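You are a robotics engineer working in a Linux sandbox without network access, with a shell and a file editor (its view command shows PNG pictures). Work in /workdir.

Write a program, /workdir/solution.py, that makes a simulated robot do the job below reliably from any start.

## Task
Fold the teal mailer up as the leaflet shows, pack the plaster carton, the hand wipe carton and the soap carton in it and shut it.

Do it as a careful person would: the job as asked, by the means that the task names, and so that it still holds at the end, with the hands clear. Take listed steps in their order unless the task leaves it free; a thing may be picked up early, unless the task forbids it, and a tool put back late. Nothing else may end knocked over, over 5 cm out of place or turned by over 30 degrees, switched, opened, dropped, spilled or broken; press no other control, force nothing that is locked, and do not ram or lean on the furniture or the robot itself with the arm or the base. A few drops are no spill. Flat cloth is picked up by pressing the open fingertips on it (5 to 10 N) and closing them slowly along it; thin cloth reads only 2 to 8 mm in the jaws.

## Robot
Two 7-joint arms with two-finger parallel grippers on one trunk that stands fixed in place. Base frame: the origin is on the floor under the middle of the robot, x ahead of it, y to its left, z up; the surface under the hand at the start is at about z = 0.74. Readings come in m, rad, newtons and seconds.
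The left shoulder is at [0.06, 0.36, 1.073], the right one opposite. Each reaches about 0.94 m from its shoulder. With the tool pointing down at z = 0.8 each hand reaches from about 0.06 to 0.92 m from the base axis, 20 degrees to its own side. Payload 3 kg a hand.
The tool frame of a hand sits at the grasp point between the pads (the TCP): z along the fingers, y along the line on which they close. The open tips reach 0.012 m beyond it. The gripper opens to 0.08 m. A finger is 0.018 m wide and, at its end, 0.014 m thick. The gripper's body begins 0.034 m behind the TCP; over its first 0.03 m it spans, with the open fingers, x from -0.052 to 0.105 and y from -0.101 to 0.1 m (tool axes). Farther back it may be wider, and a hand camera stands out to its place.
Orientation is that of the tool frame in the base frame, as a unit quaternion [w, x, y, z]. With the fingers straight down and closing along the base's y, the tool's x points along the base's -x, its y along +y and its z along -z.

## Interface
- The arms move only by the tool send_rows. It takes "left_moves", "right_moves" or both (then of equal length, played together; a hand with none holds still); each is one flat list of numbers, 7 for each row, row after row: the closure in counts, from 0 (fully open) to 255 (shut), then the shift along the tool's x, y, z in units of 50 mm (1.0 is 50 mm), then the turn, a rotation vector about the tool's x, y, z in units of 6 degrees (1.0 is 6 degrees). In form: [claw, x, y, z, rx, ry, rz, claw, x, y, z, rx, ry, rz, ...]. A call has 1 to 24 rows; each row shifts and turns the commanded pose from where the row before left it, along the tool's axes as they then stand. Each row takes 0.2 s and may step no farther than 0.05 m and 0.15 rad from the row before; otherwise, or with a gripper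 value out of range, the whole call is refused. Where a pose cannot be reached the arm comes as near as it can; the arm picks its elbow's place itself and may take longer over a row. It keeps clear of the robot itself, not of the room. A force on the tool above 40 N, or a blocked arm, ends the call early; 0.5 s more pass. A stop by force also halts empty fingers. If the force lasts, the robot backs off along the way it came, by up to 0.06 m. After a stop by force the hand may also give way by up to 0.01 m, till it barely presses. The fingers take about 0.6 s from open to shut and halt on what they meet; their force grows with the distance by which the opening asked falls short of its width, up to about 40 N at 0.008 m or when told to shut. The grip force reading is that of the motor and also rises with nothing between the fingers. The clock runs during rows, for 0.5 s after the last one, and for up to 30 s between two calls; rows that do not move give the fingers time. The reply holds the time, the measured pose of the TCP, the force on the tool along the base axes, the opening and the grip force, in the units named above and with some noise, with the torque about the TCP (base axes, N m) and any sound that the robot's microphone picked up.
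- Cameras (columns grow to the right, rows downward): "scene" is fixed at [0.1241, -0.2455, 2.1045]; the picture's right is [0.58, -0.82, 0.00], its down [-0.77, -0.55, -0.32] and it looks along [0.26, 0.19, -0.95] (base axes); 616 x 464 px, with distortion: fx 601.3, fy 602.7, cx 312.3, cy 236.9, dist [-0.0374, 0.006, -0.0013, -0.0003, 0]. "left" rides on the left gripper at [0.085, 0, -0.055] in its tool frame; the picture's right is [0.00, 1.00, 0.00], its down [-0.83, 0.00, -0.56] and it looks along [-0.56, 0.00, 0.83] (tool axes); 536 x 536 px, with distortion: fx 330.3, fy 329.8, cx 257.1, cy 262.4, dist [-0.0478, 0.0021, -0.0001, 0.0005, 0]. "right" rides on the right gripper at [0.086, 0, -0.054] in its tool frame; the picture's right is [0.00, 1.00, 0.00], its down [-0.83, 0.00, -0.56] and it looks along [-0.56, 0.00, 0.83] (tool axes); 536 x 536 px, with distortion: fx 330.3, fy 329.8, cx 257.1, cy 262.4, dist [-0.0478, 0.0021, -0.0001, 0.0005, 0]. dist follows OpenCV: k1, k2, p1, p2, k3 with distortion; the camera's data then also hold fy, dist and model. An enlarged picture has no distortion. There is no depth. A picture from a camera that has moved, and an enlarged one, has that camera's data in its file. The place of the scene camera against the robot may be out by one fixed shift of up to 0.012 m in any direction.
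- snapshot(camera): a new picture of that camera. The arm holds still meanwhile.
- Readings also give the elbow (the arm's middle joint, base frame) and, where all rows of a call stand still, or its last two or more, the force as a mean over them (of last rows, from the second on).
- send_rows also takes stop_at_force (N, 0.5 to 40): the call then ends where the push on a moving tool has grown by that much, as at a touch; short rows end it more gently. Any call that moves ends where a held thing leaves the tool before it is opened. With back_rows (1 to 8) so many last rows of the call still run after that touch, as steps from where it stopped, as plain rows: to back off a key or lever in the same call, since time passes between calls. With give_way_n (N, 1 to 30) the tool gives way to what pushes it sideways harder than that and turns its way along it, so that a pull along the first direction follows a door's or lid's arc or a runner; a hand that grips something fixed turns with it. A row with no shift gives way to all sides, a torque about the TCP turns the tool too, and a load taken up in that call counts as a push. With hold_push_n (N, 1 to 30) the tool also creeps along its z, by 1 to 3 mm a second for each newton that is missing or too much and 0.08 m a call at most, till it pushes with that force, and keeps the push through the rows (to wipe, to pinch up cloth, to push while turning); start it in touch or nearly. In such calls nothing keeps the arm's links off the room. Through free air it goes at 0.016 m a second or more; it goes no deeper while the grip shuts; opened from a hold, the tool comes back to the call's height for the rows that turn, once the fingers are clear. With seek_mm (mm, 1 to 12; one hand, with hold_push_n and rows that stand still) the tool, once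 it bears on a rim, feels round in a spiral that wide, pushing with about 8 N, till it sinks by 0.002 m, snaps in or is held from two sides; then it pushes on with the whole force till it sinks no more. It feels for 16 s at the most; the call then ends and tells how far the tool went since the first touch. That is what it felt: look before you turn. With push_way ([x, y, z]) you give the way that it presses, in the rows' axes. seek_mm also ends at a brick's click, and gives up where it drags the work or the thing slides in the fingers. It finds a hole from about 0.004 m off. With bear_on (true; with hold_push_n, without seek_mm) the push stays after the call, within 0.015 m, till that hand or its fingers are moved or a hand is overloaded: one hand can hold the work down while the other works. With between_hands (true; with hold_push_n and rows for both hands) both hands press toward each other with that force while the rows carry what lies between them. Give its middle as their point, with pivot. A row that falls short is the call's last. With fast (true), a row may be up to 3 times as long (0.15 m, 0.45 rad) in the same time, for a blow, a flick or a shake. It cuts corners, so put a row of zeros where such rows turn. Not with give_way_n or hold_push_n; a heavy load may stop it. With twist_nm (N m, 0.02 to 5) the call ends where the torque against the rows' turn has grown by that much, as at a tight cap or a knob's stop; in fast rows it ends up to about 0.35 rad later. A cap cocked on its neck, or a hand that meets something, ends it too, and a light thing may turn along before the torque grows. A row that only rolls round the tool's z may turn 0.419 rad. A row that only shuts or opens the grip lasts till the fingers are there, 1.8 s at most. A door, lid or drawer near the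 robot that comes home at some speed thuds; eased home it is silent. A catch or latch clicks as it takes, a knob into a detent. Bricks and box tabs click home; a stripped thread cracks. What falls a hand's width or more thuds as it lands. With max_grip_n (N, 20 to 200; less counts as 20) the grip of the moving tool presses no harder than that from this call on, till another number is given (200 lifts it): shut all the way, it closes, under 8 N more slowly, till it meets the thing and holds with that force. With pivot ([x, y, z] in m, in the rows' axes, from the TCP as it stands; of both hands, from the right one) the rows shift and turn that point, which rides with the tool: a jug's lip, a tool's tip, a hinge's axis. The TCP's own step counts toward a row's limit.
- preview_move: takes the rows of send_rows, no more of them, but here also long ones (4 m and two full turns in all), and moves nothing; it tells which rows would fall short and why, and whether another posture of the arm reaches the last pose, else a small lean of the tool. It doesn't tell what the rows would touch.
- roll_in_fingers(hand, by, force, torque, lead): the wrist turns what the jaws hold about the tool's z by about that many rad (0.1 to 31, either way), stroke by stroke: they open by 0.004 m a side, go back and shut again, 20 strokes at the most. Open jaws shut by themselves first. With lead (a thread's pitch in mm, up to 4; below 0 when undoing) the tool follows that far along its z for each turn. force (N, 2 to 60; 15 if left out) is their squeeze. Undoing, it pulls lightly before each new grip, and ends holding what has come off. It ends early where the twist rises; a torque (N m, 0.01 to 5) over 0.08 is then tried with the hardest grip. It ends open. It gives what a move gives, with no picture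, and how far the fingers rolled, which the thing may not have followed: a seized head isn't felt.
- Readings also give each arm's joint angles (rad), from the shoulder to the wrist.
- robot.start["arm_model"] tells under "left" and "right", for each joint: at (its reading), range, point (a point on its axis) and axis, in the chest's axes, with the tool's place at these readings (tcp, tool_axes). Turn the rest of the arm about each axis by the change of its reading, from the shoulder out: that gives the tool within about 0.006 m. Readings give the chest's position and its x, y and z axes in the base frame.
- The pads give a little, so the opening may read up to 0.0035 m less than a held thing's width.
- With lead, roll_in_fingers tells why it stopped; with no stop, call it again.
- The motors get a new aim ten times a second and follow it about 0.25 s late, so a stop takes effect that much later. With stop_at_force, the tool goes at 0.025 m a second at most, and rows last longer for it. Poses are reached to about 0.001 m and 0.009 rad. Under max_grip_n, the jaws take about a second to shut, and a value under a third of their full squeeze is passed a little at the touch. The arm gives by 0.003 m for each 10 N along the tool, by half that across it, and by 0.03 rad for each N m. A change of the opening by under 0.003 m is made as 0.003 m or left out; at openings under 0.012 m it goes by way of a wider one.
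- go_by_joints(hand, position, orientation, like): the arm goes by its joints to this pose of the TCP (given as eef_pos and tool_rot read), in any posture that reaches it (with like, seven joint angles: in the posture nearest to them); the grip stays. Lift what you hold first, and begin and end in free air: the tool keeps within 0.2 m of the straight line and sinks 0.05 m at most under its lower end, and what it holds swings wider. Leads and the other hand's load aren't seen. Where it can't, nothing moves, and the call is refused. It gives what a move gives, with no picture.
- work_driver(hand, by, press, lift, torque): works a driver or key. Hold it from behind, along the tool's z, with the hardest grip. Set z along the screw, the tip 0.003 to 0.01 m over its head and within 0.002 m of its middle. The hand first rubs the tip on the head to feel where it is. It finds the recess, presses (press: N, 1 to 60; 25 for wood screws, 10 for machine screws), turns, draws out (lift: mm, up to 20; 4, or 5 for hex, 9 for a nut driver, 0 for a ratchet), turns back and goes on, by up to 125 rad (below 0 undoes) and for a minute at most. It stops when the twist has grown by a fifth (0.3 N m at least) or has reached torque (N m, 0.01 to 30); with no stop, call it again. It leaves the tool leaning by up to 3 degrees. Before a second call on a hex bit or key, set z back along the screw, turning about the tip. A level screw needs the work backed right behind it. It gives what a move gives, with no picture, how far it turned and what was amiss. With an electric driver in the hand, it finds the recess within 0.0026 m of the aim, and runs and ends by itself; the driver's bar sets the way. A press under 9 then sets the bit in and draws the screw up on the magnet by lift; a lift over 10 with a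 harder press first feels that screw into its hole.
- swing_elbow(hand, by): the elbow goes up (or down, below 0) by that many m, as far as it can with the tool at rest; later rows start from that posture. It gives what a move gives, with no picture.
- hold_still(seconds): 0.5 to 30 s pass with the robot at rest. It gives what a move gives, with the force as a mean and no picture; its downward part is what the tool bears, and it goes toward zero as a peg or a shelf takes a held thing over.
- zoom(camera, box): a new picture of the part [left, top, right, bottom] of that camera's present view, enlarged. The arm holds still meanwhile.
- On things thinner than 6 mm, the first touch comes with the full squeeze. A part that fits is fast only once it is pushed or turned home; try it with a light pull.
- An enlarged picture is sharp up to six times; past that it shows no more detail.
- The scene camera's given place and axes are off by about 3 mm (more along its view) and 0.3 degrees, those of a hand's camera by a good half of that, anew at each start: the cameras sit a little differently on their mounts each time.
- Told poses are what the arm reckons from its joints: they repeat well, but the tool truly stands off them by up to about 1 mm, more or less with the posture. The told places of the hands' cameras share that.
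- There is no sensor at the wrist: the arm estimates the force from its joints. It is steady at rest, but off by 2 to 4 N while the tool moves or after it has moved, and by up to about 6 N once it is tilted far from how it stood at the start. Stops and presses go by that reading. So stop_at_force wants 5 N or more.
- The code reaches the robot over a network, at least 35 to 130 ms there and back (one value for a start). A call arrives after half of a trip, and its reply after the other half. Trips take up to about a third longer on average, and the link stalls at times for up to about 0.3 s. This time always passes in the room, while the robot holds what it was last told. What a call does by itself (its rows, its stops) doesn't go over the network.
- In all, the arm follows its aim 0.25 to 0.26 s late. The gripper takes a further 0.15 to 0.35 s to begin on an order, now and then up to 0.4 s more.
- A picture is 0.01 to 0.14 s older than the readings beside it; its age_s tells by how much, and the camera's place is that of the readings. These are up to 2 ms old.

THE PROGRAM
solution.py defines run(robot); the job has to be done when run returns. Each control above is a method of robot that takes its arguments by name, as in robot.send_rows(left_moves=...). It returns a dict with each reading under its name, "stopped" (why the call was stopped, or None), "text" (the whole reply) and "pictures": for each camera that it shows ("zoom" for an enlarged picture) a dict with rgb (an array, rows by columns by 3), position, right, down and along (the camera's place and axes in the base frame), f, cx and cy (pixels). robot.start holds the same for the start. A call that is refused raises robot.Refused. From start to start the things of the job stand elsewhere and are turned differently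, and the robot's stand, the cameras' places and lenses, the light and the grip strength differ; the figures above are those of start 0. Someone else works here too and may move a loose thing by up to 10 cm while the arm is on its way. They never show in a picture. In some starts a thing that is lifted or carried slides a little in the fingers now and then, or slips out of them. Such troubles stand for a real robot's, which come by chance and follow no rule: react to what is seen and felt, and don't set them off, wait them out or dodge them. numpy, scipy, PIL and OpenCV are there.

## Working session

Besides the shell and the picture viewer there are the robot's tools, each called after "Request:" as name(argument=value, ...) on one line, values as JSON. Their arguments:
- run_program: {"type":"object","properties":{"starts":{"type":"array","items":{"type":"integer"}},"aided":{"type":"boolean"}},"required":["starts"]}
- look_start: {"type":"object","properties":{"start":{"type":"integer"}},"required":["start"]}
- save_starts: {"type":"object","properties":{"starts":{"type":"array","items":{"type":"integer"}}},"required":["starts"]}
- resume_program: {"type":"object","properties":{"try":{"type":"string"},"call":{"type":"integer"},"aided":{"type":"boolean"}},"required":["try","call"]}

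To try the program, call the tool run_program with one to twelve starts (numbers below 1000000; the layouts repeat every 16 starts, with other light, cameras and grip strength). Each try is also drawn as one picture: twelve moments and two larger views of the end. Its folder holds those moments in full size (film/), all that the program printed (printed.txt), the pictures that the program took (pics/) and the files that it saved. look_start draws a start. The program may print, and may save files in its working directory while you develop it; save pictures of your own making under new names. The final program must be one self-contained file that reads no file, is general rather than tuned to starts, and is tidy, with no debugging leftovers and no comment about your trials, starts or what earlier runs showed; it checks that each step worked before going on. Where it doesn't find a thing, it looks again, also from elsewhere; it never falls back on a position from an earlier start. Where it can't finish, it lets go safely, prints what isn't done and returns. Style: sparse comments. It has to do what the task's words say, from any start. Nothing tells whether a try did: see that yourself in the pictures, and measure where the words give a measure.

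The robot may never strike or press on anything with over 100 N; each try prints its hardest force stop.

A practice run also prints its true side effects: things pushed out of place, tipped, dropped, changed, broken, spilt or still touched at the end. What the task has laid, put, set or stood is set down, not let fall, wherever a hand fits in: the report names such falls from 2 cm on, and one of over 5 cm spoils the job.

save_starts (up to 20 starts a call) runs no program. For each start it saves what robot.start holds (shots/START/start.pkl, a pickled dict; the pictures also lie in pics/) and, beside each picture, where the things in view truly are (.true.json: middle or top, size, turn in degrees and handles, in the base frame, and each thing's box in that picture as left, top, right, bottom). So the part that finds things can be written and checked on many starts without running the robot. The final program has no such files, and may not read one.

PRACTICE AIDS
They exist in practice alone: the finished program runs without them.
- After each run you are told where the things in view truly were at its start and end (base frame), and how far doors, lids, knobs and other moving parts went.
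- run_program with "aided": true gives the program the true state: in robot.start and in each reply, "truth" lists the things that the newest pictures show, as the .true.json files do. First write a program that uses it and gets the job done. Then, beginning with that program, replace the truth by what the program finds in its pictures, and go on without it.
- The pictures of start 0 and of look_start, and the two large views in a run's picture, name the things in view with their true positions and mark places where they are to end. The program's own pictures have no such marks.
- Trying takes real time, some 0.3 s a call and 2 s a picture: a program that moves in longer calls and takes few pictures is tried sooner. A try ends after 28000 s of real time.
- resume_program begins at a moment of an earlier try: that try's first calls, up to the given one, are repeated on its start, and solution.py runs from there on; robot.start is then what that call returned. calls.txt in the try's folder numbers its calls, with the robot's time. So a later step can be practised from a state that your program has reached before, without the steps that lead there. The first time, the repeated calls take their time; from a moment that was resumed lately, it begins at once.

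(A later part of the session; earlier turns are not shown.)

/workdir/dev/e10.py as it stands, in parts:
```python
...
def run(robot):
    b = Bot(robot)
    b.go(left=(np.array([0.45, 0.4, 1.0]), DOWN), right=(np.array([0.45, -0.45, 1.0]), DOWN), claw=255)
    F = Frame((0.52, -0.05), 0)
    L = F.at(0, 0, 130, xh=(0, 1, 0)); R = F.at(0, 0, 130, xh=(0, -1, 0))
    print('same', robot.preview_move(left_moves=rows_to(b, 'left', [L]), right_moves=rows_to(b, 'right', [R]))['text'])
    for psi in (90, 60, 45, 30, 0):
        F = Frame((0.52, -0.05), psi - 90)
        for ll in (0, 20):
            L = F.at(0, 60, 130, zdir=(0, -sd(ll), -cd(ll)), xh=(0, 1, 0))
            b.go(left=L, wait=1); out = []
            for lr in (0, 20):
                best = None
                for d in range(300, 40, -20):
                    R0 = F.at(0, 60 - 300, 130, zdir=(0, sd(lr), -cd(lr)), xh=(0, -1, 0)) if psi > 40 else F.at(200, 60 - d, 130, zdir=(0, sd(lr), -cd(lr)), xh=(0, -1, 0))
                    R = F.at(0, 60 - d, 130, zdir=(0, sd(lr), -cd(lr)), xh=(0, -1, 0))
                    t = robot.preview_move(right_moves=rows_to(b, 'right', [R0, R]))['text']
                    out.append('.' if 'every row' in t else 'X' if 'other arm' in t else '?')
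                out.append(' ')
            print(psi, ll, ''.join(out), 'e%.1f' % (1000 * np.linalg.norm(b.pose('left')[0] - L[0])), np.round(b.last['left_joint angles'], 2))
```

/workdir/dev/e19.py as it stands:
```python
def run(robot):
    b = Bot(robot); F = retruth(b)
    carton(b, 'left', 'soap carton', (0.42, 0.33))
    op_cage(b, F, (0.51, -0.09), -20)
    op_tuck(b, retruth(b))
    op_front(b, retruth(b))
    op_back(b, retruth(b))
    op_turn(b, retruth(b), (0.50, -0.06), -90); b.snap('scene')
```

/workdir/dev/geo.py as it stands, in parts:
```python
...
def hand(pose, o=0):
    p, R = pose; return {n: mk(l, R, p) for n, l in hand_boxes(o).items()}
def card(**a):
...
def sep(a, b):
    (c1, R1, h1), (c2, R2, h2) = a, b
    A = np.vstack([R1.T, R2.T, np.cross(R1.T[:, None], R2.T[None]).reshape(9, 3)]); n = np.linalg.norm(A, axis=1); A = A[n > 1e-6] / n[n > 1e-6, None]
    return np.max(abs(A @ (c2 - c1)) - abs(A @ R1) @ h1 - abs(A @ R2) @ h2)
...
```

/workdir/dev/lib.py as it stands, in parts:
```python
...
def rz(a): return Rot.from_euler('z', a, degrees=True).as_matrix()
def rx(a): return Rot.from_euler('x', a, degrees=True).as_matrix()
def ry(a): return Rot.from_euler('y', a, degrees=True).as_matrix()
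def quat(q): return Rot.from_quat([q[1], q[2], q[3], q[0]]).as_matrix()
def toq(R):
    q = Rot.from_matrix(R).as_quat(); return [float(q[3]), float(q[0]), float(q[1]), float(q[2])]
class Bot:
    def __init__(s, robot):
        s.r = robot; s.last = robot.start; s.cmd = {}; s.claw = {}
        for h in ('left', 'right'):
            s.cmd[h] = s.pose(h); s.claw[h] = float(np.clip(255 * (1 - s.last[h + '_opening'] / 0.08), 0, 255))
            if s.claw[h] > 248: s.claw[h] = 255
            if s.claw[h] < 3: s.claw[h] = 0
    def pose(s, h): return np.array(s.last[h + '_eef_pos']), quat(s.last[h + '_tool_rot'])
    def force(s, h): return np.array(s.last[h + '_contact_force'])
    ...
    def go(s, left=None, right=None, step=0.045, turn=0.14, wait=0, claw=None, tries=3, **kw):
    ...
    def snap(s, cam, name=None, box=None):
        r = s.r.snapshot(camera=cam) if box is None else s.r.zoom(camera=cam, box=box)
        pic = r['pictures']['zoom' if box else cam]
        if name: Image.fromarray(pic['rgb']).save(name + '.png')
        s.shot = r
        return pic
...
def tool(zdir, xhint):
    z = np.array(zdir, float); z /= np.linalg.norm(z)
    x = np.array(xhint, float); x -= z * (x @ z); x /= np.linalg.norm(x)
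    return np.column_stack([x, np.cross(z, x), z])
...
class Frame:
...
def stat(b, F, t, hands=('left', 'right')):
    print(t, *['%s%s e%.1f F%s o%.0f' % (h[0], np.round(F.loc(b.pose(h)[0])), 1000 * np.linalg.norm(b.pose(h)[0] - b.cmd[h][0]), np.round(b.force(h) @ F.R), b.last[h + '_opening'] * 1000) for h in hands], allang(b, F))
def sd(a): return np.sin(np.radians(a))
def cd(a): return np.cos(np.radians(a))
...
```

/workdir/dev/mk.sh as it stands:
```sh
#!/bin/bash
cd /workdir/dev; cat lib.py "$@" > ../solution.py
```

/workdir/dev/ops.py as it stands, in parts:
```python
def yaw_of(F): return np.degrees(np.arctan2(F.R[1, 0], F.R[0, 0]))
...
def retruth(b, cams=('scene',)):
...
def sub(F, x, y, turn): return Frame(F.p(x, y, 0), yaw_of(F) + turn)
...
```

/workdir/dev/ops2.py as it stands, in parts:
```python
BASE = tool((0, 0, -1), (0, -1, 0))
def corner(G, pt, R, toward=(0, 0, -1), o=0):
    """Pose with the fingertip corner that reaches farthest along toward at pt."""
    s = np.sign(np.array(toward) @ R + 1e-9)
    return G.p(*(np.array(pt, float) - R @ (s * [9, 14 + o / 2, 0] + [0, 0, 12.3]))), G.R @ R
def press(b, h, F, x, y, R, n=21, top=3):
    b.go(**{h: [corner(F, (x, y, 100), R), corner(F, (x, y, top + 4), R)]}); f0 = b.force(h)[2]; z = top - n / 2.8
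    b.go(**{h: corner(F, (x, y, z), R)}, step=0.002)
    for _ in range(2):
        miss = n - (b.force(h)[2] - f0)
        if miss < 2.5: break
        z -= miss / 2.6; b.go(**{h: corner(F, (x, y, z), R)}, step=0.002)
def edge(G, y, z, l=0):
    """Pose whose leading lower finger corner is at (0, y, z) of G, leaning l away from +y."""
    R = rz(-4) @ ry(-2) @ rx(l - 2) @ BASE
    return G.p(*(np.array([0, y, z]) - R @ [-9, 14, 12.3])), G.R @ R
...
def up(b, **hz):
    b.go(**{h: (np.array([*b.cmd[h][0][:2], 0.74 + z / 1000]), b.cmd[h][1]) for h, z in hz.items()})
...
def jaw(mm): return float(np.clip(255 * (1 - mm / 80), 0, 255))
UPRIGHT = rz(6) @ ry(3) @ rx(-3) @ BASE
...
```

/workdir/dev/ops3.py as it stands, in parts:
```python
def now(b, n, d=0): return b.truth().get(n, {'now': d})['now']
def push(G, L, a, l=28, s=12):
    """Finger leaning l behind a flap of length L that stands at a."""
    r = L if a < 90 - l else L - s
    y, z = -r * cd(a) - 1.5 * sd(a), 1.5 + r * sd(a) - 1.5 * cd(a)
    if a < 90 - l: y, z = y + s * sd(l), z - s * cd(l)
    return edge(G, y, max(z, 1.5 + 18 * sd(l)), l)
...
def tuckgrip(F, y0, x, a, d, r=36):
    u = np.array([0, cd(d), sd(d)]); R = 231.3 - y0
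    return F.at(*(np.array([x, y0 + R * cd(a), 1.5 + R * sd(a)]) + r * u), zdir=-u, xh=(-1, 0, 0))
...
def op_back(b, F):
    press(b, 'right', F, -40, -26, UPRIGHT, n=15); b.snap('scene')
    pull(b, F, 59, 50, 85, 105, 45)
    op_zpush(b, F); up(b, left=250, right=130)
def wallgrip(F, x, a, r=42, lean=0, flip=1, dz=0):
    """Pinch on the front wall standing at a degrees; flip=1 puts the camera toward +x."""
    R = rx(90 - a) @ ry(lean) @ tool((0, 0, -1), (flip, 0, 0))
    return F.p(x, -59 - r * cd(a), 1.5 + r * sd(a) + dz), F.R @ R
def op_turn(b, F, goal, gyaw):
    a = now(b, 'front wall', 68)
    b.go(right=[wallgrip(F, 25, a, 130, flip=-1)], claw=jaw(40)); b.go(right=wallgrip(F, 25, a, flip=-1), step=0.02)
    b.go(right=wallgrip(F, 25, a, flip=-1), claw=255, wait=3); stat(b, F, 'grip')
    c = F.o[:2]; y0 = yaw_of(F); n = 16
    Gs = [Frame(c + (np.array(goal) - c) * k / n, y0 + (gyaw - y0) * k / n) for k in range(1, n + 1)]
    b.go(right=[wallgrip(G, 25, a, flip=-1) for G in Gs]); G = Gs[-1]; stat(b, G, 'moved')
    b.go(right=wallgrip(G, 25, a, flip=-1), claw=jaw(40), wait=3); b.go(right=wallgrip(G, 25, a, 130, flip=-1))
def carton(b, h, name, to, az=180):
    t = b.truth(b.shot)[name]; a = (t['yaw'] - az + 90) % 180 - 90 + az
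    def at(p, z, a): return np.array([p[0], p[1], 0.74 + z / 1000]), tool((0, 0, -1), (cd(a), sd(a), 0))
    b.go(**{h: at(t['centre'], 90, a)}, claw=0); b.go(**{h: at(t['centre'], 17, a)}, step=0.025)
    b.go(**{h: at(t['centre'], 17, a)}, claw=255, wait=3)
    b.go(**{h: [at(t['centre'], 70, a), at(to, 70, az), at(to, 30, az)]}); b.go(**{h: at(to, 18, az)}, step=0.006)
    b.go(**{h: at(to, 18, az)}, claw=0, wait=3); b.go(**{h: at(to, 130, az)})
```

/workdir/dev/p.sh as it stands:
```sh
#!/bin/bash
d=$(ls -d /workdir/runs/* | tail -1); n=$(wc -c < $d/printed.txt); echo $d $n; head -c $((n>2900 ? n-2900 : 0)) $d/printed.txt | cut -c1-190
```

Request:
run_program(starts=[13], aided=true)

```text
start 13: the program ran to its end; ended at 158 s after 93 calls; force stops 3, the hardest at 40 N; side effects: none; picture: runs/045_start13/film.png
truly, at the start (base frame, m): teal mailer middle [0.502, -0.188, 0.741], turned -4.0 degrees; plaster carton middle [0.44, -0.409, 0.748], turned 51.0 degrees; teal mailer inside top [0.502, -0.184, 0.743], turned -4.0 degrees; hand wipe carton middle [0.551, -0.38, 0.748], turned -34.0 degrees; soap carton middle [0.475, 0.255, 0.748], turned -96.0 degrees; teal mailer front wall middle [0.496, -0.276, 0.741], turned to 0.0 degrees (shut 90.0, open 0.0); teal mailer tuck flap middle [0.519, 0.068, 0.741], turned to -0.0 degrees (shut 90.0, open 0.0); teal mailer left front ear middle [0.373, -0.267, 0.741], turned to -0.0 degrees (shut 90.0, open 0.0); teal mailer lid middle [0.513, -0.014, 0.741], turned to -0.0 degrees (shut 90.0, open 0.0); teal mailer left lid wing middle [0.403, -0.006, 0.741], turned to 0.0 degrees (shut 90.0, open 0.0); teal mailer right front ear middle [0.619, -0.283, 0.741], turned to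 -0.0 degrees (shut 90.0, open 0.0); teal mailer back wall middle [0.508, -0.1, 0.741], turned to -0.0 degrees (shut 90.0, open 0.0); teal mailer right lid wing middle [0.624, -0.02, 0.741], turned to 0.0 degrees (shut 90.0, open 0.0); teal mailer left back ear middle [0.384, -0.094, 0.741], turned to 0.0 degrees (shut 90.0, open 0.0); teal mailer left outer wall middle [0.372, -0.18, 0.741], turned to -0.0 degrees (shut 90.0, open 0.0); teal mailer left wall top middle [0.34, -0.178, 0.741], turned to -0.0 degrees (shut 90.0, open 0.0)
truly, at the end (base frame, m): teal mailer middle [0.402, -0.31, 0.746], turned -26.0 degrees; plaster carton middle [0.429, -0.446, 0.748], turned 58.0 degrees; teal mailer inside top [0.404, -0.307, 0.747], turned -26.0 degrees; hand wipe carton middle [0.524, -0.463, 0.748], turned -20.0 degrees; soap carton middle [0.42, 0.33, 0.748], turned -180.0 degrees; teal mailer left lid wing middle [0.381, -0.104, 0.742], turned to 0.1 degrees (shut 90.0, open 0.0); teal mailer tuck flap middle [0.513, -0.087, 0.76], turned to 45.2 degrees (shut 90.0, open 0.0); teal mailer left back ear middle [0.33, -0.178, 0.742], turned to -0.0 degrees (shut 90.0, open 0.0); teal mailer lid middle [0.48, -0.154, 0.742], turned to -0.4 degrees (shut 90.0, open 0.0); teal mailer back wall middle [0.441, -0.232, 0.742], turned to 4.8 degrees (shut 90.0, open 0.0); teal mailer left outer wall middle [0.286, -0.252, 0.746], turned to 0.0 degrees (shut 90.0, open 0.0); teal mailer left wall top middle [0.257, -0.238, 0.746], turned to -0.0 degrees (shut 90.0, open 0.0); teal mailer left inner wall middle [0.228, -0.224, 0.746], turned to -0.0 degrees (shut 90.0, open 0.0); teal mailer right lid wing middle [0.579, -0.203, 0.742], turned to 0.1 degrees (shut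 90.0, open 0.0); teal mailer left front ear middle [0.261, -0.316, 0.777], turned to -0.4 degrees (shut 90.0, open 0.0); teal mailer right back ear middle [0.551, -0.288, 0.742], turned to 0.1 degrees (shut 90.0, open 0.0)
truly, parts that move: teal mailer front wall turns from 90 (shut) to 0 (open) degrees: 0 at the start, 0 to 134.3 on the way, 66.5 at the end; teal mailer tuck flap turns from 90 (shut) to 0 (open) degrees: -0 at the start, -0 to 118.7 on the way, 45.2 at the end; teal mailer left front ear turns from 90 (shut) to 0 (open) degrees: -0 at the start, -0.4 to 0.1 on the way, -0.4 at the end; teal mailer lid turns from 90 (shut) to 0 (open) degrees: -0 at the start, -0.4 to 14.2 on the way, -0.4 at the end; teal mailer left lid wing turns from 90 (shut) to 0 (open) degrees: 0 at the start, 0 to 0.1 on the way, 0.1 at the end; teal mailer right front ear turns from 90 (shut) to 0 (open) degrees: -0 at the start, -0.4 to 1.4 on the way, 1.4 at the end; teal mailer back wall turns from 90 (shut) to 0 (open) degrees: -0 at the start, -0.4 to 22.6 on the way, 4.8 at the end; teal mailer right lid wing turns from 90 (shut) to 0 (open) degrees: 0 at the start, 0 to 0.1 on the way, 0.1 at the end
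7. 184.] e1.1 F[-0. -1.  0.] o50 r[ -15. -134.   76.] e1.5 F[-1. -0. -1.] o0 F=18 T=59 lo=1 ro=1 M[-0. -5.  2.] -0 t0
138 l[10. 10. 18.] e6.9 F[-2.  3. 16.] o0 r[ 35. -42.  42.] e2.5 F[ 2. -3.  2.] o0 F=134 M[ 0. -0.  1.] 0 t0
off l[10.  9. 18.] e6.9 F[-1.  2. 14.] o0 r[  33. -119.   53.] e1.4 F[-0.  0. -2.] o0 F=68 M[ 0. -0.  1.] 0 t0
STOPPED t=91 row 6 (right hand): the force on the tool passed its limit at 40 N (t
  NOTE right hand out of reach, approached as far as the arm can: row 4 (row 4: the arm would meet the other arm; short by 0.031 m and 0.0 rad)
STOPPED t=96 row 4 (right hand): the force on the tool passed its limit at 40 N (t
  NOTE right hand out of reach, approached as far as the arm can: row 3 (row 3: the arm would meet the other arm; short by 0.03 m and 0.0 rad)
STOPPED t=101 row 3 (right hand): the force on the tool passed its limit at 40 N (t
  NOTE right hand out of reach, approached as far as the arm can: row 2 (row 2: the arm would meet the other arm; short by 0.005 m and 0.0 rad)
grip l[ 51. 250.  37.] e4.6 F[ 1. -1.  3.] o2 r[-54. -35.  55.] e58.4 F[-0.  0. -1.] o0 F=67 T=65 M[1. 1. 2.] 0 t0
85 l[ 52.  69. 211.] e5.6 F[-1.  6.  4.] o2 r[-54. -36.  54.] e57.6 F[-0. -3. -1.] o0 F=67 B=23 Lid=14 T=51 M[  0. -83.  21.] -1 t19
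back l[ 51. 185. 161.] e2.7 F[ 1. -1.  1.] o2 r[-54. -35.  55.] e58.5 F[-0.  0. -1.] o0 F=66 B=8 Lid=2 T=58 M[  3. -26.  21.] 1 t19
let go l[ 51. 190. 234.] e2.3 F[0. 1. 1.] o50 r[-54. -34.  55.] e58.4 F[-0.  0. -2.] o0 F=66 B=4 M[  3. -21.   6.] 0 t4
behind l[ 48. 198.  52.] e4.0 F[1. 1. 1.] o0 r[-54. -34.  55.] e58.5 F[ 0.  1. -1.] o0 F=66 B=4 T=56 M[-12. -72.   6.] -4 t4
up l[49. 86. 50.] e4.1 F[ 1. -1.  1.] o0 r[-54. -34.  55.] e58.4 F[ 0.  1. -1.] o0 F=66 B=5 T=52 M[ -39. -177.    6.] -10 t5
110 l[49. 64. 49.] e3.8 F[2. 3. 3.] o0 r[-54. -34.  55.] e58.4 F[ 0.  1. -1.] o0 F=66 B=5 T=48 M[ -40. -201.    6.] -9 t5
125 l[49. 53. 44.] e3.9 F[2. 2. 4.] o0 r[-54. -34.  55.] e58.4 F[ 0.  1. -1.] o0 F=66 B=5 T=41 M[ -40. -216.    6.] -10 t5
138 l[49. 46. 38.] e4.1 F[1. 2. 3.] o0 r[-54. -34.  55.] e58.4 F[ 0.  1. -1.] o0 B=5 T=32 M[ -42. -228.    6.] -10 t5
off l[ 49. 238.  52.] e4.2 F[ 1. -1.  0.] o0 r[-54. -34.  55.] e58.3 F[ 0.  0. -1.] o0 B=5 T=45 M[ -42. -228.    6.] -9 t5
grip l[ 13. 472. 252.] e2.1 F[1. 0. 0.] o0 r[ 26. -74. 102.] e61.7 F[ 1. -0. -2.] o0 F=66 B=5 rfe=1 M[-0.  0.  6.] 0 t5
moved l[-166.  124.  252.] e2.1 F[-0.  1.  1.] o0 r[ 23. -77.  98.] e58.1 F[ 2.  1. -3.] o0 B=5 T=45 M[250. -98.   6.] 64 t5
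```

```bash
cd /workdir; dev/p.sh
```

```text
/workdir/runs/045_start13 3912
moved l[-168.   71.   13.] e0.7 F[-1. -2.  0.] o0 r[169. -72.  12.] e0.9 F[ 0. -1. -2.] o0  M[-0. -9.  2.] 2 t0
load l[-13. 291.  13.] e5.6 F[ 1. 14.  2.] o0 r[ 13. 178.  18.] e8.6 F[-4. -9. 17.] o0  M[ 1. -1.  2.] -0 t0
30 l[-13. 285.  36.] e6.2 F[-2. 15.  2.] o0 r[ 13. 177.  18.] e8.9 F[ -3. -11.  17.] o0 T=26 M[ 2. -1.  2.] 1 t0
off l[-13. 295.  16.] e1.4 F[-1. -1.  2.] o0 r[ 14. 178.  18.] e8.7 F[-3. -9. 17.] o0 T=10 M[ 3. -1.  2.] 1 t0
load l[-13. 291.  14.] e4.4 F[ 1. 10.  1.] o0 r[ 14. 178.  18.] e8.7 F[-2. -9. 17.] o0 T=10 M[ 3. -1.  2.] 1 t0
scoop l[-12. 264.  44.] e2.5 F[1. 6. 1.] o0 r[ 14. 178.  18.] e8.7 F[-2. -9. 16.] o0 T=63 M[ 4. -1.  2.] 1 t0
120 l[-12. 226.  45.] e1.5 F[2. 6. 1.] o0 r[ 14. 178.  18.] e6.8 F[-1. -9. 13.] o0 T=119 M[ 4. -1.  2.] 1 t0
off l[-13. 289.  53.] e0.8 F[0. 1. 2.] o0 r[ 14. 178.  18.] e6.8 F[-0. -6. 12.] o0 T=59 M[ 4. -1.  2.] 1 t0
grip l[ 30. 247.  35.] e1.0 F[0. 1. 0.] o2 r[-14. -86.  17.] e5.4 F[-4. -1. 14.] o0 T=65 M[ 0. -0.  2.] -0 t0
60 l[ 29.  75. 287
```

```bash
cd /workdir; cat > dev/dry.py <<'E'
"""Dry run: follows commands, reports hand/hand, hand/table, body/card clearances and joint limits."""
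import pickle, sys, numpy as np
sys.path.insert(0, '/workdir/dev')
from scipy.spatial.transform import Rotation as Rot
import geo
from lib import quat, toq
def fk(M, q):
    R = np.eye(3); t = np.zeros(3); P = []; A = []
    for p, a, d in zip(M['point'], M['axis'], q - np.array(M['at'])):
        p = np.array(p); a = np.array(a); P.append(R @ p + t); A.append(R @ a)
        Q = Rot.from_rotvec(a * d).as_matrix(); t = R @ (p - Q @ p) + t; R = R @ Q
    return R @ M['tcp'] + t + [0, 0, 1.073], R @ np.array(M['tool_axes']).T, np.array(P) + [0, 0, 1.073], np.array(A)
def ik(M, q, p, R):
    lo, hi = np.array(M['range']).T
    for i in range(40):
        x, Q, P, A = fk(M, q); e = np.r_[p - x, Rot.from_matrix(R @ Q.T).as_rotvec() * 0.3]
        if np.linalg.norm(e) < 3e-4: break
        J = np.vstack([np.cross(A, x - P).T, A.T * 0.3]); w = np.clip(np.minimum(q - lo, hi - q) / 0.3, 0.05, 1)
        q = np.clip(q + w * (J.T @ np.linalg.solve(J * w @ J.T + 1e-4 * np.eye(6), e)), lo, hi)
    return q, np.linalg.norm(e)
class Fake:
    def __init__(s, n=13):
        s.start = pickle.load(open('/workdir/shots/%d/start.pkl' % n, 'rb')); s.d = {k: v for k, v in s.start.items() if k != 'pictures'}; s.d['text'] = ''
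        s.P = {h: (np.array(s.d[h + '_eef_pos']), quat(s.d[h + '_tool_rot'])) for h in ('left', 'right')}
        s.q = {h: np.array(s.d[h + '_joint angles']) for h in s.P}; s.F = None; s.card = {}; s.mute = False
    def put(s, h, p, R):
        s.P[h] = p, R; s.d[h + '_eef_pos'] = p; s.d[h + '_tool_rot'] = toq(R)
    def send_rows(s, left_moves=None, right_moves=None, **kw):
        rows = {h: np.reshape(m, (-1, 7)) for h, m in (('left', left_moves), ('right', right_moves)) if m is not None}; bad = {}
        def note(k, v, i):
            if k not in bad or v < bad[k][0]: bad[k] = (v, i)
        for i in range(len(next(iter(rows.values())))):
            for h, r in rows.items():
                p, R = s.P[h]; assert np.linalg.norm(r[i, 1:4]) <= 1.0001 and np.linalg.norm(r[i, 4:]) * np.radians(6) <= 0.1501
                s.put(h, p + R @ r[i, 1:4] * 0.05, R @ Rot.from_rotvec(r[i, 4:] * np.radians(6)).as_matrix()); s.d[h + '_opening'] = 0.08 * (1 - r[i, 0] / 255)
                M = s.start['arm_model'][h]; s.q[h], e = ik(M, s.q[h], *s.P[h]); lo, hi = np.array(M['range']).T; m = np.minimum(s.q[h] - lo, hi - s.q[h])
                if e > 0.002: note(h + ' IK', -e * 1000, i)
                if m.min() < 0.12: note('%s j%d' % (h, m.argmin() + 1), m.min(), i)
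            s.d['clock'] += 0.2
            if s.mute: continue
            o = s.F.o if s.F else np.array([0, 0, 0.74]); FR = s.F.R if s.F else np.eye(3)
            H = {h: geo.hand(((p - o) @ FR * 1000, FR.T @ R), s.d[h + '_opening'] * 1000) for h, (p, R) in s.P.items()}
            if np.linalg.norm(s.P['left'][0] - s.P['right'][0]) < 0.33:
                for m, a in H['left'].items():
                    for n, c in H['right'].items():
                        if np.linalg.norm(a[0] - c[0]) < np.linalg.norm(a[2]) + np.linalg.norm(c[2]) + 6 and (d := geo.sep(a, c)) < 6: note('L%s/R%s' % (m, n), d, i)
            C = geo.card(**s.card) if s.F else {}
            for h in rows:
                for m, a in H[h].items():
                    if m[:3] in ('tip', 'mid', 'fin'): continue
                    if (d := a[0][2] - abs(a[1][2]) @ a[2]) < 4: note(h[0] + m + '/table', d, i)
                    for n, c in C.items():
                        if np.linalg.norm(a[0] - c[0]) < np.linalg.norm(a[2]) + np.linalg.norm(c[2]) + 4 and (d := geo.sep(a, c)) < 3: note(h[0] + m + '/' + n, d, i)
        s.d['clock'] += 0.5
        if bad:
            f = sys._getframe(1)
            while f.f_code.co_name in ('send', 'go', 'press', 'up', 'ease'): f = f.f_back
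            print('t%.0f %s:%d' % (s.d['clock'], f.f_code.co_name, f.f_lineno), ' '.join('%s=%.1f@%d' % (k, *v) for k, v in sorted(bad.items(), key=lambda x: x[1][0])[:5]))
        return dict(s.d)
    def snapshot(s, camera): return dict(s.d, pictures=s.start['pictures'])
    def hold_still(s, seconds): return dict(s.d)
def load(path='/workdir/solution.py'):
    g = {}; exec(compile(open(path).read(), path, 'exec'), g); g['stat'] = lambda *a, **k: None
    return g
E
python3 - <<'E'
import re
s=open('/workdir/dev/ops3.py').read()
s=s.replace("""    press(b, 'right', F, -40, -26, UPRIGHT, n=15); b.snap('scene')
""","""    b.go(left=tuckgrip(F, 59, 50, 0, 65, 130))
    press(b, 'right', F, -40, -26, UPRIGHT, n=15); b.snap('scene')
""")
s+='''
def fingerat(F, s, wall, a, th, R, r=36, h=34):
    """Closed finger touching the outer face of an ear (side s, wall -1 front / +1 back standing at a, ear at th)."""
    u = np.array([0, wall * cd(a), sd(a)]); n0 = np.array([0, -wall * sd(a), cd(a)]); ex = np.array([s, 0, 0])
    d = ex * cd(th) + n0 * sd(th); n = n0 * cd(th) - ex * sd(th); o = np.array([s * 97.3, wall * 59, 1.5])
    tip = o + u * h + d * r; z = R[:, 2]
    reach = 9 * abs(n @ R[:, 0]) + 15 * abs(n @ R[:, 1]) + max(0, -(n @ z) * (53 - h))
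    return F.p(*(tip - n * (1.5 + reach) - 12.3 * z)), F.R @ R
def op_ear(b, F, s, wall, R, top=138):
    h = 'right' if s > 0 else 'left'; a = now(b, 'front wall' if wall < 0 else 'back wall', 62)
    def at(th, dz=0):
        p, Q = fingerat(F, s, wall, a, th, R); return p + [0, 0, dz / 1000], Q
    p, Q = at(-12); out = F.R @ [s * 0.045, 0, 0]
    b.go(**{h: [(p + out + [0, 0, 0.07], Q), (p + out, Q), (p, Q)]}, claw=255); stat(b, F, 'behind')
    b.go(**{h: [at(t) for t in np.linspace(0, 90, 7)]}); stat(b, F, 90)
    b.go(**{h: [at(t) for t in np.linspace(90, top, 6)[1:]]}); stat(b, F, top)
    b.go(**{h: [at(t) for t in np.linspace(top, 45, 7)[1:]] + [at(45, 70)]}); stat(b, F, 'off')
def op_ears(b, F, s):
    H = 'left' if s > 0 else 'right'; RH = rz(6) @ ry(3) @ rx(-3) @ BASE
    b.go(**{'right' if s > 0 else 'left': F.at(s * 210, -60, 150)}, claw=255); b.go(**{H: corner(F, (-s * 90, -10, 130), RH)}, claw=255)
    press(b, H, F, -s * 78, -10, RH, n=14); b.snap('scene')
    op_ear(b, F, s, -1, ry(s * 20) @ tool((0, 0, -1), (s, 0, 0)))
    op_ear(b, F, s, 1, rx(18) @ BASE)
    up(b, left=150, right=150)
'''
open('/workdir/dev/ops3.py','w').write(s)
E
cat > dev/d1.py <<'E'
from dry import *
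g = load(); r = Fake(); b = g['Bot'](r); Fr = g['Frame']
g['now'] = lambda b, n, d=0: {'front wall': 68, 'back wall': 58}[n]
F = r.F = Fr((0.51, -0.09), -20); g['retruth'] = lambda b: r.F
g['op_tuck'](b, F); r.card = dict(T=59); g['op_front'](b, F); r.card = dict(T=59, F=68); g['op_back'](b, F)
r.card = dict(T=35, F=68, B=58, Lid=-13); print('turn'); r.F = None; g['op_turn'](b, F, (0.5, -0.06), -90); F = r.F = Fr((0.5, -0.06), -90)
print('ears'); g['op_ears'](b, F, -1); r.card.update(lfe=70, lbe=70); g['op_ears'](b, F, 1)
E
dev/mk.sh ops.py ops2.py ops3.py e19.py; cd dev; time python3 d1.py
```

```text
t9 op_tuck:288 rcam/B=-1.8@5 rcam/floor=0.4@5 rcam/table=1.2@5
t10 op_tuck:288 rcam/B=-8.4@3 rcam/table=-6.1@3 rcam/floor=-3.4@3
t11 op_tuck:288 rcam/B=-14.6@3 rcam/table=-13.4@3 rcam/floor=-7.2@3
t25 op_tuck:290 rcam/B=-12.9@0 rcam/table=-11.4@0 rcam/floor=-6.1@0
t59 op_front:310 lcam/Lid=-0.8@4 lcam/table=2.2@4
t60 op_front:310 lcam/Lid=-6.9@3 lcam/table=-3.9@3 lcam/B=-0.2@3
t62 op_front:310 lcam/Lid=-13.1@3 lcam/table=-10.1@3 lcam/B=-5.5@3
t78 op_back:316 rcam/F=2.3@2
t79 op_back:316 rcam/F=-3.4@2
t97 op_zpush:268 lcam/T=-10.1@2
t104 op_zpush:272 lcam/T=-10.4@7
turn
t115 op_turn:329 right j6=0.0@6
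t117 op_turn:330 right j6=0.0@0
t118 op_turn:330 right j6=0.0@1
ears
t124 op_ears:357 right IK=-103.1@12 right j6=0.0@5 right j5=0.0@8
t125 op_ears:358 right IK=-85.0@0 right j5=0.0@0
t127 op_ears:358 right IK=-28.9@0 right j5=0.0@0
t128 op_ears:358 right IK=-24.6@0 right j5=0.0@0
t129 op_ears:358 right IK=-22.1@0 rcam/F=-1.5@2 right j5=0.0@0 rcam/rfe=0.8@2
t142 op_ear:351 lbox/lw2=-7.4@14 lpalm/lw=-4.1@13 lpalm/Lid=-4.1@13 lbox/lw=-3.1@14
t144 op_ear:352 Lbody/Rbody=-15.0@6 Lpalm/Rbody=-1.2@6 lbox/lw2=1.9@0 lbox/lw=2.8@0
t145 op_ear:353 Lbody/Rbody=-15.6@4 Lpalm/Rbody=-6.7@2 Lbody/Rwrist=1.5@4 Lpalm/Rwrist=2.3@4
t147 op_ear:354 Lbody/Rbody=-15.3@2 Lpalm/Rbody=-6.7@0
t148 op_ears:361 right IK=-111.8@3 right j5=0.0@0 Lbody/Rbody=4.5@3
t150 op_ears:357 right IK=-90.5@0 right j5=0.0@0
t152 op_ears:358 lpalm/lfe2=-5.5@3
t154 op_ears:358 lpalm/lfe2=-14.5@4 lbody/lfe2=-0.5@4 lbody/lfe=0.3@4 lcam/lfe=1.2@4
t155 op_ears:358 lpalm/lfe2=-19.7@2 lbody/lfe2=-5.9@2 lbody/lfe=-1.7@2 lcam/lfe=-1.7@2 lpalm/lfe=1.5@2
t156 op_ears:358 lpalm/lfe2=-21.7@2 lbody/lfe2=-11.2@2 lcam/lfe=-4.5@2 lbody/lfe=-3.7@2 lcam/F=-1.5@2
t159 op_ear:351 right IK=-23.9@0 right j5=0.0@0 right j7=0.0@7
t161 op_ear:352 right j6=0.0@6 right j7=0.0@3
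t163 op_ear:353 right j6=0.0@1
t165 op_ear:354 right IK=-27.4@7 right j6=0.0@6 right j7=0.1@5
t168 op_ear:351 rbox/rw2=-7.4@14 rpalm/Lid=-4.1@14 rpalm/rw=-4.1@13 rbox/rw=-3.1@14 right j6=0.0@0
t170 op_ear:352 Lbody/Rbody=-4.4@6 Lbody/Rpalm=-3.0@6 right j5=0.1@6 rbox/rw2=1.9@0 rbox/rw=2.8@0
t172 op_ear:353 Lbody/Rpalm=-17.1@4 Lbody/Rbody=-7.7@4 right j5=0.1@4
t174 op_ear:354 Lbody/Rpalm=-14.8@0 Lbody/Rbody=-5.4@0 right j5=0.1@7
t175 op_ears:361 right j6=0.0@0
real	0m5.015s
user	0m4.872s
sys	0m0.135s
```

```bash
cd /workdir; python3 - <<'E'
s=open('/workdir/dev/dry.py').read()
s=s.replace("""s.d[h + '_opening'] = 0.08 * (1 - r[i, 0] / 255)
""","""s.d[h + '_opening'] = 0.08 * (1 - r[i, 0] / 255)
                p, R = s.P[h]; pen = max(0, 0.7425 - (p[2] + 0.0123 * R[2, 2] - 0.009 * abs(R[2, 0]) - (0.014 + s.d[h + '_opening'] / 2) * abs(R[2, 1])))
                s.d[h + '_eef_pos'] = p + [0, 0, pen]; s.d[h + '_contact_force'] = [0, 0, 2800 * pen]
                if not s.ik: continue
""").replace("s.mute = False","s.mute = False; s.ik = False").replace("geo.hand(((p - o) @ FR","geo.hand(((s.d[h + '_eef_pos'] - o) @ FR")
open('/workdir/dev/dry.py','w').write(s)
s=open('/workdir/dev/ops3.py').read()
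s=s[:s.index('def op_turn')]+s[s.index('def carton'):s.index('def op_ears')]+'''
def side_hand(s): return ('right', 'left') if s > 0 else ('left', 'right')
def held(F, s, a=90, dz=0, r=40): return wallgrip(F, -s * 50, a, r, -s * 20, -s, dz)
def take_front(b, F, s, goal=None):
    H = side_hand(s)[1]; a = now(b, 'front wall', 68)
    b.go(**{H: held(F, s, a, r=130)}, claw=jaw(40)); b.go(**{H: held(F, s, a)}, step=0.02)
    b.go(**{H: held(F, s, a)}, claw=255, wait=3); b.snap('scene'); stat(b, F, 'grip')
    b.go(**{H: [held(F, s, t) for t in np.linspace(a, 90, 5)]})
    if goal:
        c = F.o[:2]; y0 = yaw_of(F); n = 16
        Gs = [Frame(c + (goal.o[:2] - c) * k / n, y0 + (yaw_of(goal) - y0) * k / n) for k in range(1, n + 1)]
        b.go(**{H: [held(G, s, dz=2) for G in Gs]}); F = goal
    b.go(**{H: held(F, s, dz=-3)}, step=0.002); stat(b, F, 'held')
    return F
def leave_front(b, F, s):
    H = side_hand(s)[1]
    b.go(**{H: [held(F, s), held(F, s, 80)]}); b.go(**{H: held(F, s, 80)}, claw=jaw(45), wait=3)
    b.go(**{H: [held(F, s, 80, r=110), F.at(-s * 210, -70, 160)]})
def op_ears(b, F, s):
    b.go(**{side_hand(s)[0]: F.at(s * 210, -70, 160)}, claw=255)
    op_ear(b, F, s, -1, ry(s * 18) @ BASE, 90)
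    op_ear(b, F, s, 1, rx(22) @ ry(s * 20) @ BASE, now(b, 'back wall', 58) + 6)
    b.go(**{side_hand(s)[0]: F.at(s * 210, -70, 160)})
'''
s=s.replace("def op_ear(b, F, s, wall, R, top=138):","def op_ear(b, F, s, wall, R, a, top=138):").replace("; a = now(b, 'front wall' if wall < 0 else 'back wall', 62)","")
open('/workdir/dev/ops3.py','w').write(s)
E
cat > dev/d1.py <<'E'
from dry import *
g = load(); r = Fake(); b = g['Bot'](r); Fr = g['Frame']
g['now'] = lambda b, n, d=0: {'front wall': 68, 'back wall': 58}[n]
F = r.F = Fr((0.51, -0.09), -20); g['retruth'] = lambda b: r.F
g['op_tuck'](b, F); r.card = dict(T=59); g['op_front'](b, F); r.card = dict(T=59, F=68); g['op_back'](b, F)
r.card = dict(T=35, F=68, B=58, Lid=-13); print('turn'); r.F = None; b.go(right=Fr((0.56, -0.06), -90).at(210, -70, 160)); F = r.F = g['take_front'](b, F, 1, Fr((0.56, -0.06), -90))
print('ears'); r.card.update(F=90); g['op_ears'](b, F, 1); r.card.update(rfe=70, rbe=70, F=75); g['leave_front'](b, F, 1); g['take_front'](b, F, -1);  r.card.update(F=90); g['op_ears'](b, F, -1)
E
dev/mk.sh ops.py ops2.py ops3.py e19.py; cd dev; time python3 d1.py
```

```text
t15 crease:226 Lbox/Rbox=5.9@7
t17 crease:227 Lbox/Rbox=5.9@0
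t25 fold:282 Lbox/Rbox=-0.0@8 Lpalm/Rbox=4.5@8
t26 fold:283 Lbox/Rbox=5.9@0
t87 op_zpush:268 lcam/T=-10.1@2
t93 op_zpush:272 lcam/T=-10.4@7
turn
t101 take_front:352 Lwrist/Rcam=-13.4@12 Lbox/Rbody=-6.1@10 Lbox/Rpalm=-2.4@10 Lbody/Rcam=0.1@12
t102 take_front:352 Lwrist/Rcam=-8.7@0
ears
real	0m3.826s
user	0m3.886s
sys	0m0.069s
```

```bash
cd /workdir; cat >> dev/ops3.py <<'E'
def lead(F, s, x, z, l=0, o=0):
    """Inner finger's leading edge x inside the outer wall's hinge, jaws across the wall."""
    R = ry(s * l) @ BASE
    return F.p(*(np.array([s * (100.7 - x), 0, z]) - ry(s * l) @ [-s * (o / 2 + 14), 0, -12.3])), F.R @ R
def op_side1(b, F, s):
    h, H = side_hand(s); G = sub(F, s * 100.7, 0, s * 90); L = 123
    b.go(**{H: held(F, s, dz=42), h: [edge(G, -150, 110, 28), edge(G, -150, 20, 28)]}, claw=255); b.snap('scene'); stat(b, F, 'lifted')
    b.go(**{h: [edge(G, -135, 10.5, 28), push(G, L, 9, s=15), push(G, L, 14, s=15)]}, step=0.008); stat(b, F, 'under')
    b.go(**{H: [held(F, s, dz=z) for z in (30, 20, 12, 6, 2, 0, -2)]}); stat(b, F, 'down')
    b.go(**{h: [push(G, L, a, s=15) for a in np.linspace(14, 90, 14)]}); stat(b, F, 90)
    b.go(**{h: [push(G, L, a, s=15) for a in np.linspace(90, 36, 7)] + [edge(G, -125, 75, 28)]}); stat(b, F, 'off')
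def op_side2(b, F, s):
    h, H = side_hand(s)
    def at(a): return lead(F, s, -123 * cd(a), 123 * sd(a) - 15, 20)
    b.go(**{h: [lead(F, s, -125, 90, 20), at(33)]})
    b.go(**{h: [at(a) for a in np.linspace(33, 88, 8)]}); stat(b, F, 'up')
    def roll(f, o): return lead(F, s, 3 + 49 * sd(f), 61 + 49 * cd(f), np.interp(f, [0, 45], [20, 0]), o)
    b.go(**{h: [roll(f, 0) for f in (10, 20, 30, 45)]}); stat(b, F, 45)
    b.go(**{h: [roll(45, o) for o in (12, 24, 36, 46)]}, claw=jaw(46), wait=2)
    b.go(**{h: [roll(f, 46) for f in (55, 65, 75, 85)]}); stat(b, F, 85)
    b.go(**{h: lead(F, s, 52, 22, 0, 46)}, step=0.006); stat(b, F, 'straddle')
    for o in (34, 24, 16):
        b.go(**{h: lead(F, s, o + 14 - 2 - (o - 10) * 0.17, 22, 0, o)}, claw=jaw(o), wait=1); stat(b, F, o)
    b.go(**{h: lead(F, s, 22.4, 22, 0, 10)}, claw=255, wait=3); stat(b, F, 'shut')
    b.go(**{h: lead(F, s, 28.4, 22, 0, 22)}, claw=jaw(22), wait=3); stat(b, F, 'open')
    b.go(**{h: lead(F, s, 28.4, 110, 0, 22)}); stat(b, F, 'away')
E
cat > dev/e20.py <<'E'
def run(robot):
    b = Bot(robot); F = retruth(b)
    op_back(b, F); F = retruth(b)
    goal = Frame((0.56, -0.06), -90)
    b.go(right=goal.at(330, -100, 200))
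    F = take_front(b, F, 1, goal); op_ears(b, retruth(b), 1); b.snap('scene')
    op_side1(b, F, 1); op_side2(b, F, 1); b.snap('scene')
E
dev/mk.sh ops.py ops2.py ops3.py e20.py; cat > dev/d1.py <<'E'
from dry import *
g = load(); r = Fake(); b = g['Bot'](r); Fr = g['Frame']
g['now'] = lambda b, n, d=0: {'front wall': 68, 'back wall': 58}[n]
F = r.F = Fr((0.56, -0.06), -90); r.card = dict(T=35, F=90, B=58, Lid=-13, rfe=70, rbe=70)
b.go(right=F.at(330, -100, 200)); g['take_front'](b, F, 1); g['op_side1'](b, F, 1); g['op_side2'](b, F, 1)
E
cd dev; python3 d1.py; awk '{printf "%s:%s%s ", $1,$2,($4=="snapshot"?"S":"")}' ../runs/045_start13/calls.txt | cut -c500-900; head -c 1500 ../runs/045_start13/printed.txt | tail -c 620
```

```text
 64:103.9 65:105.5 66:106.4 67:111.4 68:112.7 69:114.1 70:114.2S 71:116.9 72:118.3 73:120.0 74:124.0 75:126.2 76:128.1 77:129.1 78:132.2 79:134.2 80:136.3 81:137.7 82:139.1 83:140.4 84:143.4 85:144.9 86:145.0S 87:148.4 88:149.9 89:151.7 90:155.6 91:157.3 92:158.3 93:158.3S 
 t0
grip l[ 30. 247.  35.] e1.0 F[0. 1. 0.] o2 r[-14. -86.  17.] e5.4 F[-4. -1. 14.] o0 T=65 M[ 0. -0.  2.] -0 t0
60 l[ 29.  75. 287.] e1.2 F[-1. -1. -2.] o2 r[-13. -86.  18.] e5.6 F[-3.  1. 15.] o0 F=54 B=6 Lid=4 T=45 M[  1. -25.  50.] -0 t55
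back l[ 31. 230. 113.] e1.4 F[2. 1. 3.] o2 r[-13. -86.  17.] e5.4 F[-3. -1. 14.] o0 F=14 B=1 Lid=2 T=59 lo=2 ro=2 M[ 1. -1. 15.] -0 t13
let go l[ 30. 247. 184.] e0.9 F[ 0. -1.  0.] o50 r[-13. -86.  17.] e5.4 F[-2. -0. 12.] o0 F=13 Lid=0 T=59 lo=2 ro=2 M[ 1. -1. 15.] -0 t13
free l[ 30. 247. 184.] e1.1 F[-0. -1.  0.] o50 r[ -15. -134.   76.] e1.5 F[-1. -0. -1.] o0 F=18 T=59 l
```

```bash
cd /workdir; sed -n '44,56p' runs/045_start13/calls.txt | tr '\n' ';'
```

```text
44 72.8 s send_rows;45 72.9 s snapshot;46 73.0 s snapshot;47 73.9 s send_rows;48 76.7 s send_rows;49 78.0 s send_rows;50 79.6 s send_rows;51 80.5 s send_rows;52 82.3 s send_rows;53 86.3 s send_rows;54 88.4 s send_rows;55 89.6 s send_rows;56 89.7 s snapshot;
```

Request:
resume_program(try="045_start13", call=56, aided=true)

```text
start 13: the program ran to its end; ended at 204 s after 64 calls; force stops 1, the hardest at 40 N; side effects: refill box front is still touched; picture: runs/046_start13/film.png
truly, at the start (base frame, m): teal mailer middle [0.502, -0.188, 0.741], turned -4.0 degrees; plaster carton middle [0.44, -0.409, 0.748], turned 51.0 degrees; teal mailer inside top [0.502, -0.184, 0.743], turned -4.0 degrees; hand wipe carton middle [0.551, -0.38, 0.748], turned -34.0 degrees; soap carton middle [0.475, 0.255, 0.748], turned -96.0 degrees; teal mailer front wall middle [0.496, -0.276, 0.741], turned to 0.0 degrees (shut 90.0, open 0.0); teal mailer tuck flap middle [0.519, 0.068, 0.741], turned to -0.0 degrees (shut 90.0, open 0.0); teal mailer left front ear middle [0.373, -0.267, 0.741], turned to -0.0 degrees (shut 90.0, open 0.0); teal mailer lid middle [0.513, -0.014, 0.741], turned to -0.0 degrees (shut 90.0, open 0.0); teal mailer left lid wing middle [0.403,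 -0.006, 0.741], turned to 0.0 degrees (shut 90.0, open 0.0); teal mailer right front ear middle [0.619, -0.283, 0.741], turned to -0.0 degrees (shut 90.0, open 0.0); teal mailer back wall middle [0.508, -0.1, 0.741], turned to -0.0 degrees (shut 90.0, open 0.0); teal mailer right lid wing middle [0.624, -0.02, 0.741], turned to 0.0 degrees (shut 90.0, open 0.0); teal mailer left back ear middle [0.384, -0.094, 0.741], turned to 0.0 degrees (shut 90.0, open 0.0); teal mailer left outer wall middle [0.372, -0.18, 0.741], turned to -0.0 degrees (shut 90.0, open 0.0); teal mailer left wall top middle [0.34, -0.178, 0.741], turned to -0.0 degrees (shut 90.0, open 0.0)
truly, at the end (base frame, m): teal mailer middle [0.561, -0.059, 0.742], turned -90.0 degrees; teal mailer inside top [0.565, -0.059, 0.743], turned -90.0 degrees; hand wipe carton middle [0.551, -0.38, 0.748], turned -34.0 degrees; soap carton middle [0.42, 0.33, 0.748], turned -180.0 degrees; teal mailer front wall middle [0.502, -0.059, 0.77], turned to 90.0 degrees (shut 90.0, open 0.0); teal mailer right front ear middle [0.526, -0.166, 0.769], turned to 69.1 degrees (shut 90.0, open 0.0); teal mailer right back ear middle [0.623, -0.167, 0.778], turned to 66.4 degrees (shut 90.0, open 0.0); teal mailer left outer wall middle [0.561, 0.071, 0.742], turned to 0.3 degrees (shut 90.0, open 0.0); teal mailer right outer wall middle [0.56, -0.189, 0.742], turned to 0.0 degrees (shut 90.0, open 0.0); teal mailer right wall top middle [0.56, -0.221, 0.742], turned to 14.0 degrees (shut 90.0, open 0.0); teal mailer right inner wall middle [0.56, -0.253, 0.749], turned to -1.4 degrees (shut 90.0, open 0.0); teal mailer back wall middle [0.641, -0.059, 0.762], turned to 44.1 degrees (shut 90.0, open 0.0); teal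 mailer right lid wing middle [0.708, -0.17, 0.817], turned to 0.1 degrees (shut 90.0, open 0.0); teal mailer left back ear middle [0.64, 0.064, 0.761], turned to 0.0 degrees (shut 90.0, open 0.0); teal mailer lid middle [0.708, -0.06, 0.816], turned to -7.9 degrees (shut 90.0, open 0.0); teal mailer left lid wing middle [0.709, 0.051, 0.817], turned to 0.1 degrees (shut 90.0, open 0.0)
truly, parts that move: teal mailer front wall turns from 90 (shut) to 0 (open) degrees: 0 at the start, 0 to 134.3 on the way, 90 at the end; teal mailer tuck flap turns from 90 (shut) to 0 (open) degrees: -0 at the start, -0 to 118.7 on the way, 40.9 at the end; teal mailer left front ear turns from 90 (shut) to 0 (open) degrees: -0 at the start, -0.4 to 0.1 on the way, -0.3 at the end; teal mailer lid turns from 90 (shut) to 0 (open) degrees: -0 at the start, -26.2 to 7.1 on the way, -7.9 at the end; teal mailer left lid wing turns from 90 (shut) to 0 (open) degrees: 0 at the start, 0 to 0.1 on the way, 0.1 at the end; teal mailer right front ear turns from 90 (shut) to 0 (open) degrees: -0 at the start, -0.4 to 141 on the way, 69.1 at the end; teal mailer back wall turns from 90 (shut) to 0 (open) degrees: -0 at the start, -0.4 to 112.5 on the way, 44.1 at the end; teal mailer right lid wing turns from 90 (shut) to 0 (open) degrees: 0 at the start, 0 to 0.1 on the way, 0.1 at the end
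l[-48. -59.  41.] e3.1 F[-2. -1. 11.] o2 r[117.  48.  61.] e0.6 F[ 2.  2. -4.] o0 F=90 B=46 rfe=71 rbe=88 M[-1.  1.  2.] 1 t0
138 l[-48. -59.  41.] e3.0 F[-3. -1. 11.] o2 r[82. 50. 58.] e1.1 F[ 2.  0. -2.] o0 F=90 B=46 Lid=-8 rfe=71 rbe=133 M[0. 1. 1.] 1 t0
off l[-48. -59.  41.] e3.0 F[-2. -0. 10.] o2 r[144.  69. 113.] e1.4 F[ 1.  1. -3.] o0 F=90 B=44 rfe=71 rbe=67 M[0. 0. 1.] 0 t0
lifted l[-50. -59.  83.] e1.1 F[-1.  0.  1.] o2 r[264.  14.  28.] e1.1 F[-0.  0. -1.] o0 F=70 B=44 rfe=71 rbe=66 M[-1. -4. 22.] 0 t20
under l[-53. -59.  82.] e3.6 F[-8. -3.  2.] o2 r[231.  14.  24.] e4.0 F[ 8.  2. -3.] o0 F=71 B=44 rfe=71 rbe=66 ro=4 rt=1 ri=0 M[-5. -4. 22.] 0 t19
down l[-52. -58.  41.] e2.9 F[-6. -3. 11.] o2 r[230.  14.  25.] e3.0 F[ 5.  2. -2.] o0 F=91 B=44 rfe=71 rbe=66 ro=4 rt=6 ri=6 M[-3.  0.  1.] 0 t0
90 l[-50. -58.  41.] e2.1 F[1. 1. 6.] o2 r[116.  13. 116.] e0.9 F[ 1.  0. -2.] o0 F=90 B=44 rfe=71 rbe=66 rt=14 ri=-2 M[-1.  1.  2.] 0 t0
off l[-50. -58.  41.] e2.1 F[2. 0. 6.] o2 r[240.  13.  83.] e0.3 F[ 0. -0. -2.] o0 F=90 B=44 rfe=71 rbe=66 rt=14 ri=-2 M[-1.  1.  2.] 0 t0
up l[-50. -58.  41.] e2.1 F[ 0. -2.  7.] o2 r[122.   0. 115.] e0.6 F[ 1. -1. -3.] o0 F=90 B=44 rfe=71 rbe=66 rt=14 ri=-2 M[-1.  1.  1.] 0 t0
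45 l[-50. -58.  41.] e2.0 F[ 1. -2.  8.] o2 r[ 77.   1. 108.] e0.9 F[-1. -1. -2.] o0 F=90 B=44 rfe=71 rbe=66 rt=14 ri=-2 M[-1.  1.  2.] 0 t0
85 l[-50. -58.  41.] e2.0 F[ 2. -0.  7.] o2 r[86.  0. 78.] e0.5 F[-0. -1. -1.] o46 F=90 B=44 rfe=71 rbe=66 rt=14 ri=-2 M[-1.  1.  2.] 0 t0
straddle l[-50. -58.  41.] e1.6 F[-1. -1.  7.] o2 r[86.  0. 34.] e0.8 F[ 1.  0. -1.] o46 F=90 B=44 rfe=68 rbe=66 rt=14 ri=-2 M[-1.  0.  1.] 0 t0
34 l[-50. -59.  41.] e1.4 F[-2. -1.  8.] o2 r[90.  1. 34.] e1.0 F[ 1.  1. -2.] o34 F=90 B=44 rfe=71 rbe=66 rt=14 ri=-2 M[-0. -1.  1.] -1 t0
24 l[-50. -59.  41.] e1.4 F[-1. -1.  8.] o2 r[93.  0. 34.] e0.5 F[ 0.  1. -2.] o24 F=90 B=44 rfe=74 rbe=66 rt=14 ri=-2 M[-0. -1.  2.] -1 t0
16 l[-50. -59.  41.] e1.4 F[-1. -1.  8.] o2 r[96.  1. 34.] e1.0 F[ 0.  0. -2.] o16 F=90 B=44 rfe=75 rbe=66 rt=14 ri=-2 M[-0. -1.  1.] -1 t0
shut l[-50. -59.  41.] e1.5 F[-3. -3.  8.] o2 r[98.  1. 34.] e0.7 F[ 1.  2. -2.] o0 F=90 B=44 rfe=84 rbe=66 rt=14 ri=-2 M[-0. -2.  1.] -1 t0
open l[-49. -58.  41.] e1.8 F[ 0. -1.  9.] o2 r[98.  1. 35.] e0.7 F[ 1.  0. -3.] o22 F=90 B=44 rfe=70 rbe=66 rt=14 ri=-2 M[0. 0. 2.] -1 t0
away l[-50. -58.  41.] e2.0 F[-1.  1.  7.] o2 r[ 98.  -0. 122.] e0.7 F[-0.  1. -2.] o22 F=90 B=44 rfe=69 rbe=66 rt=14 ri=-1 M[-1.  1.  2.] 0 t0
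```

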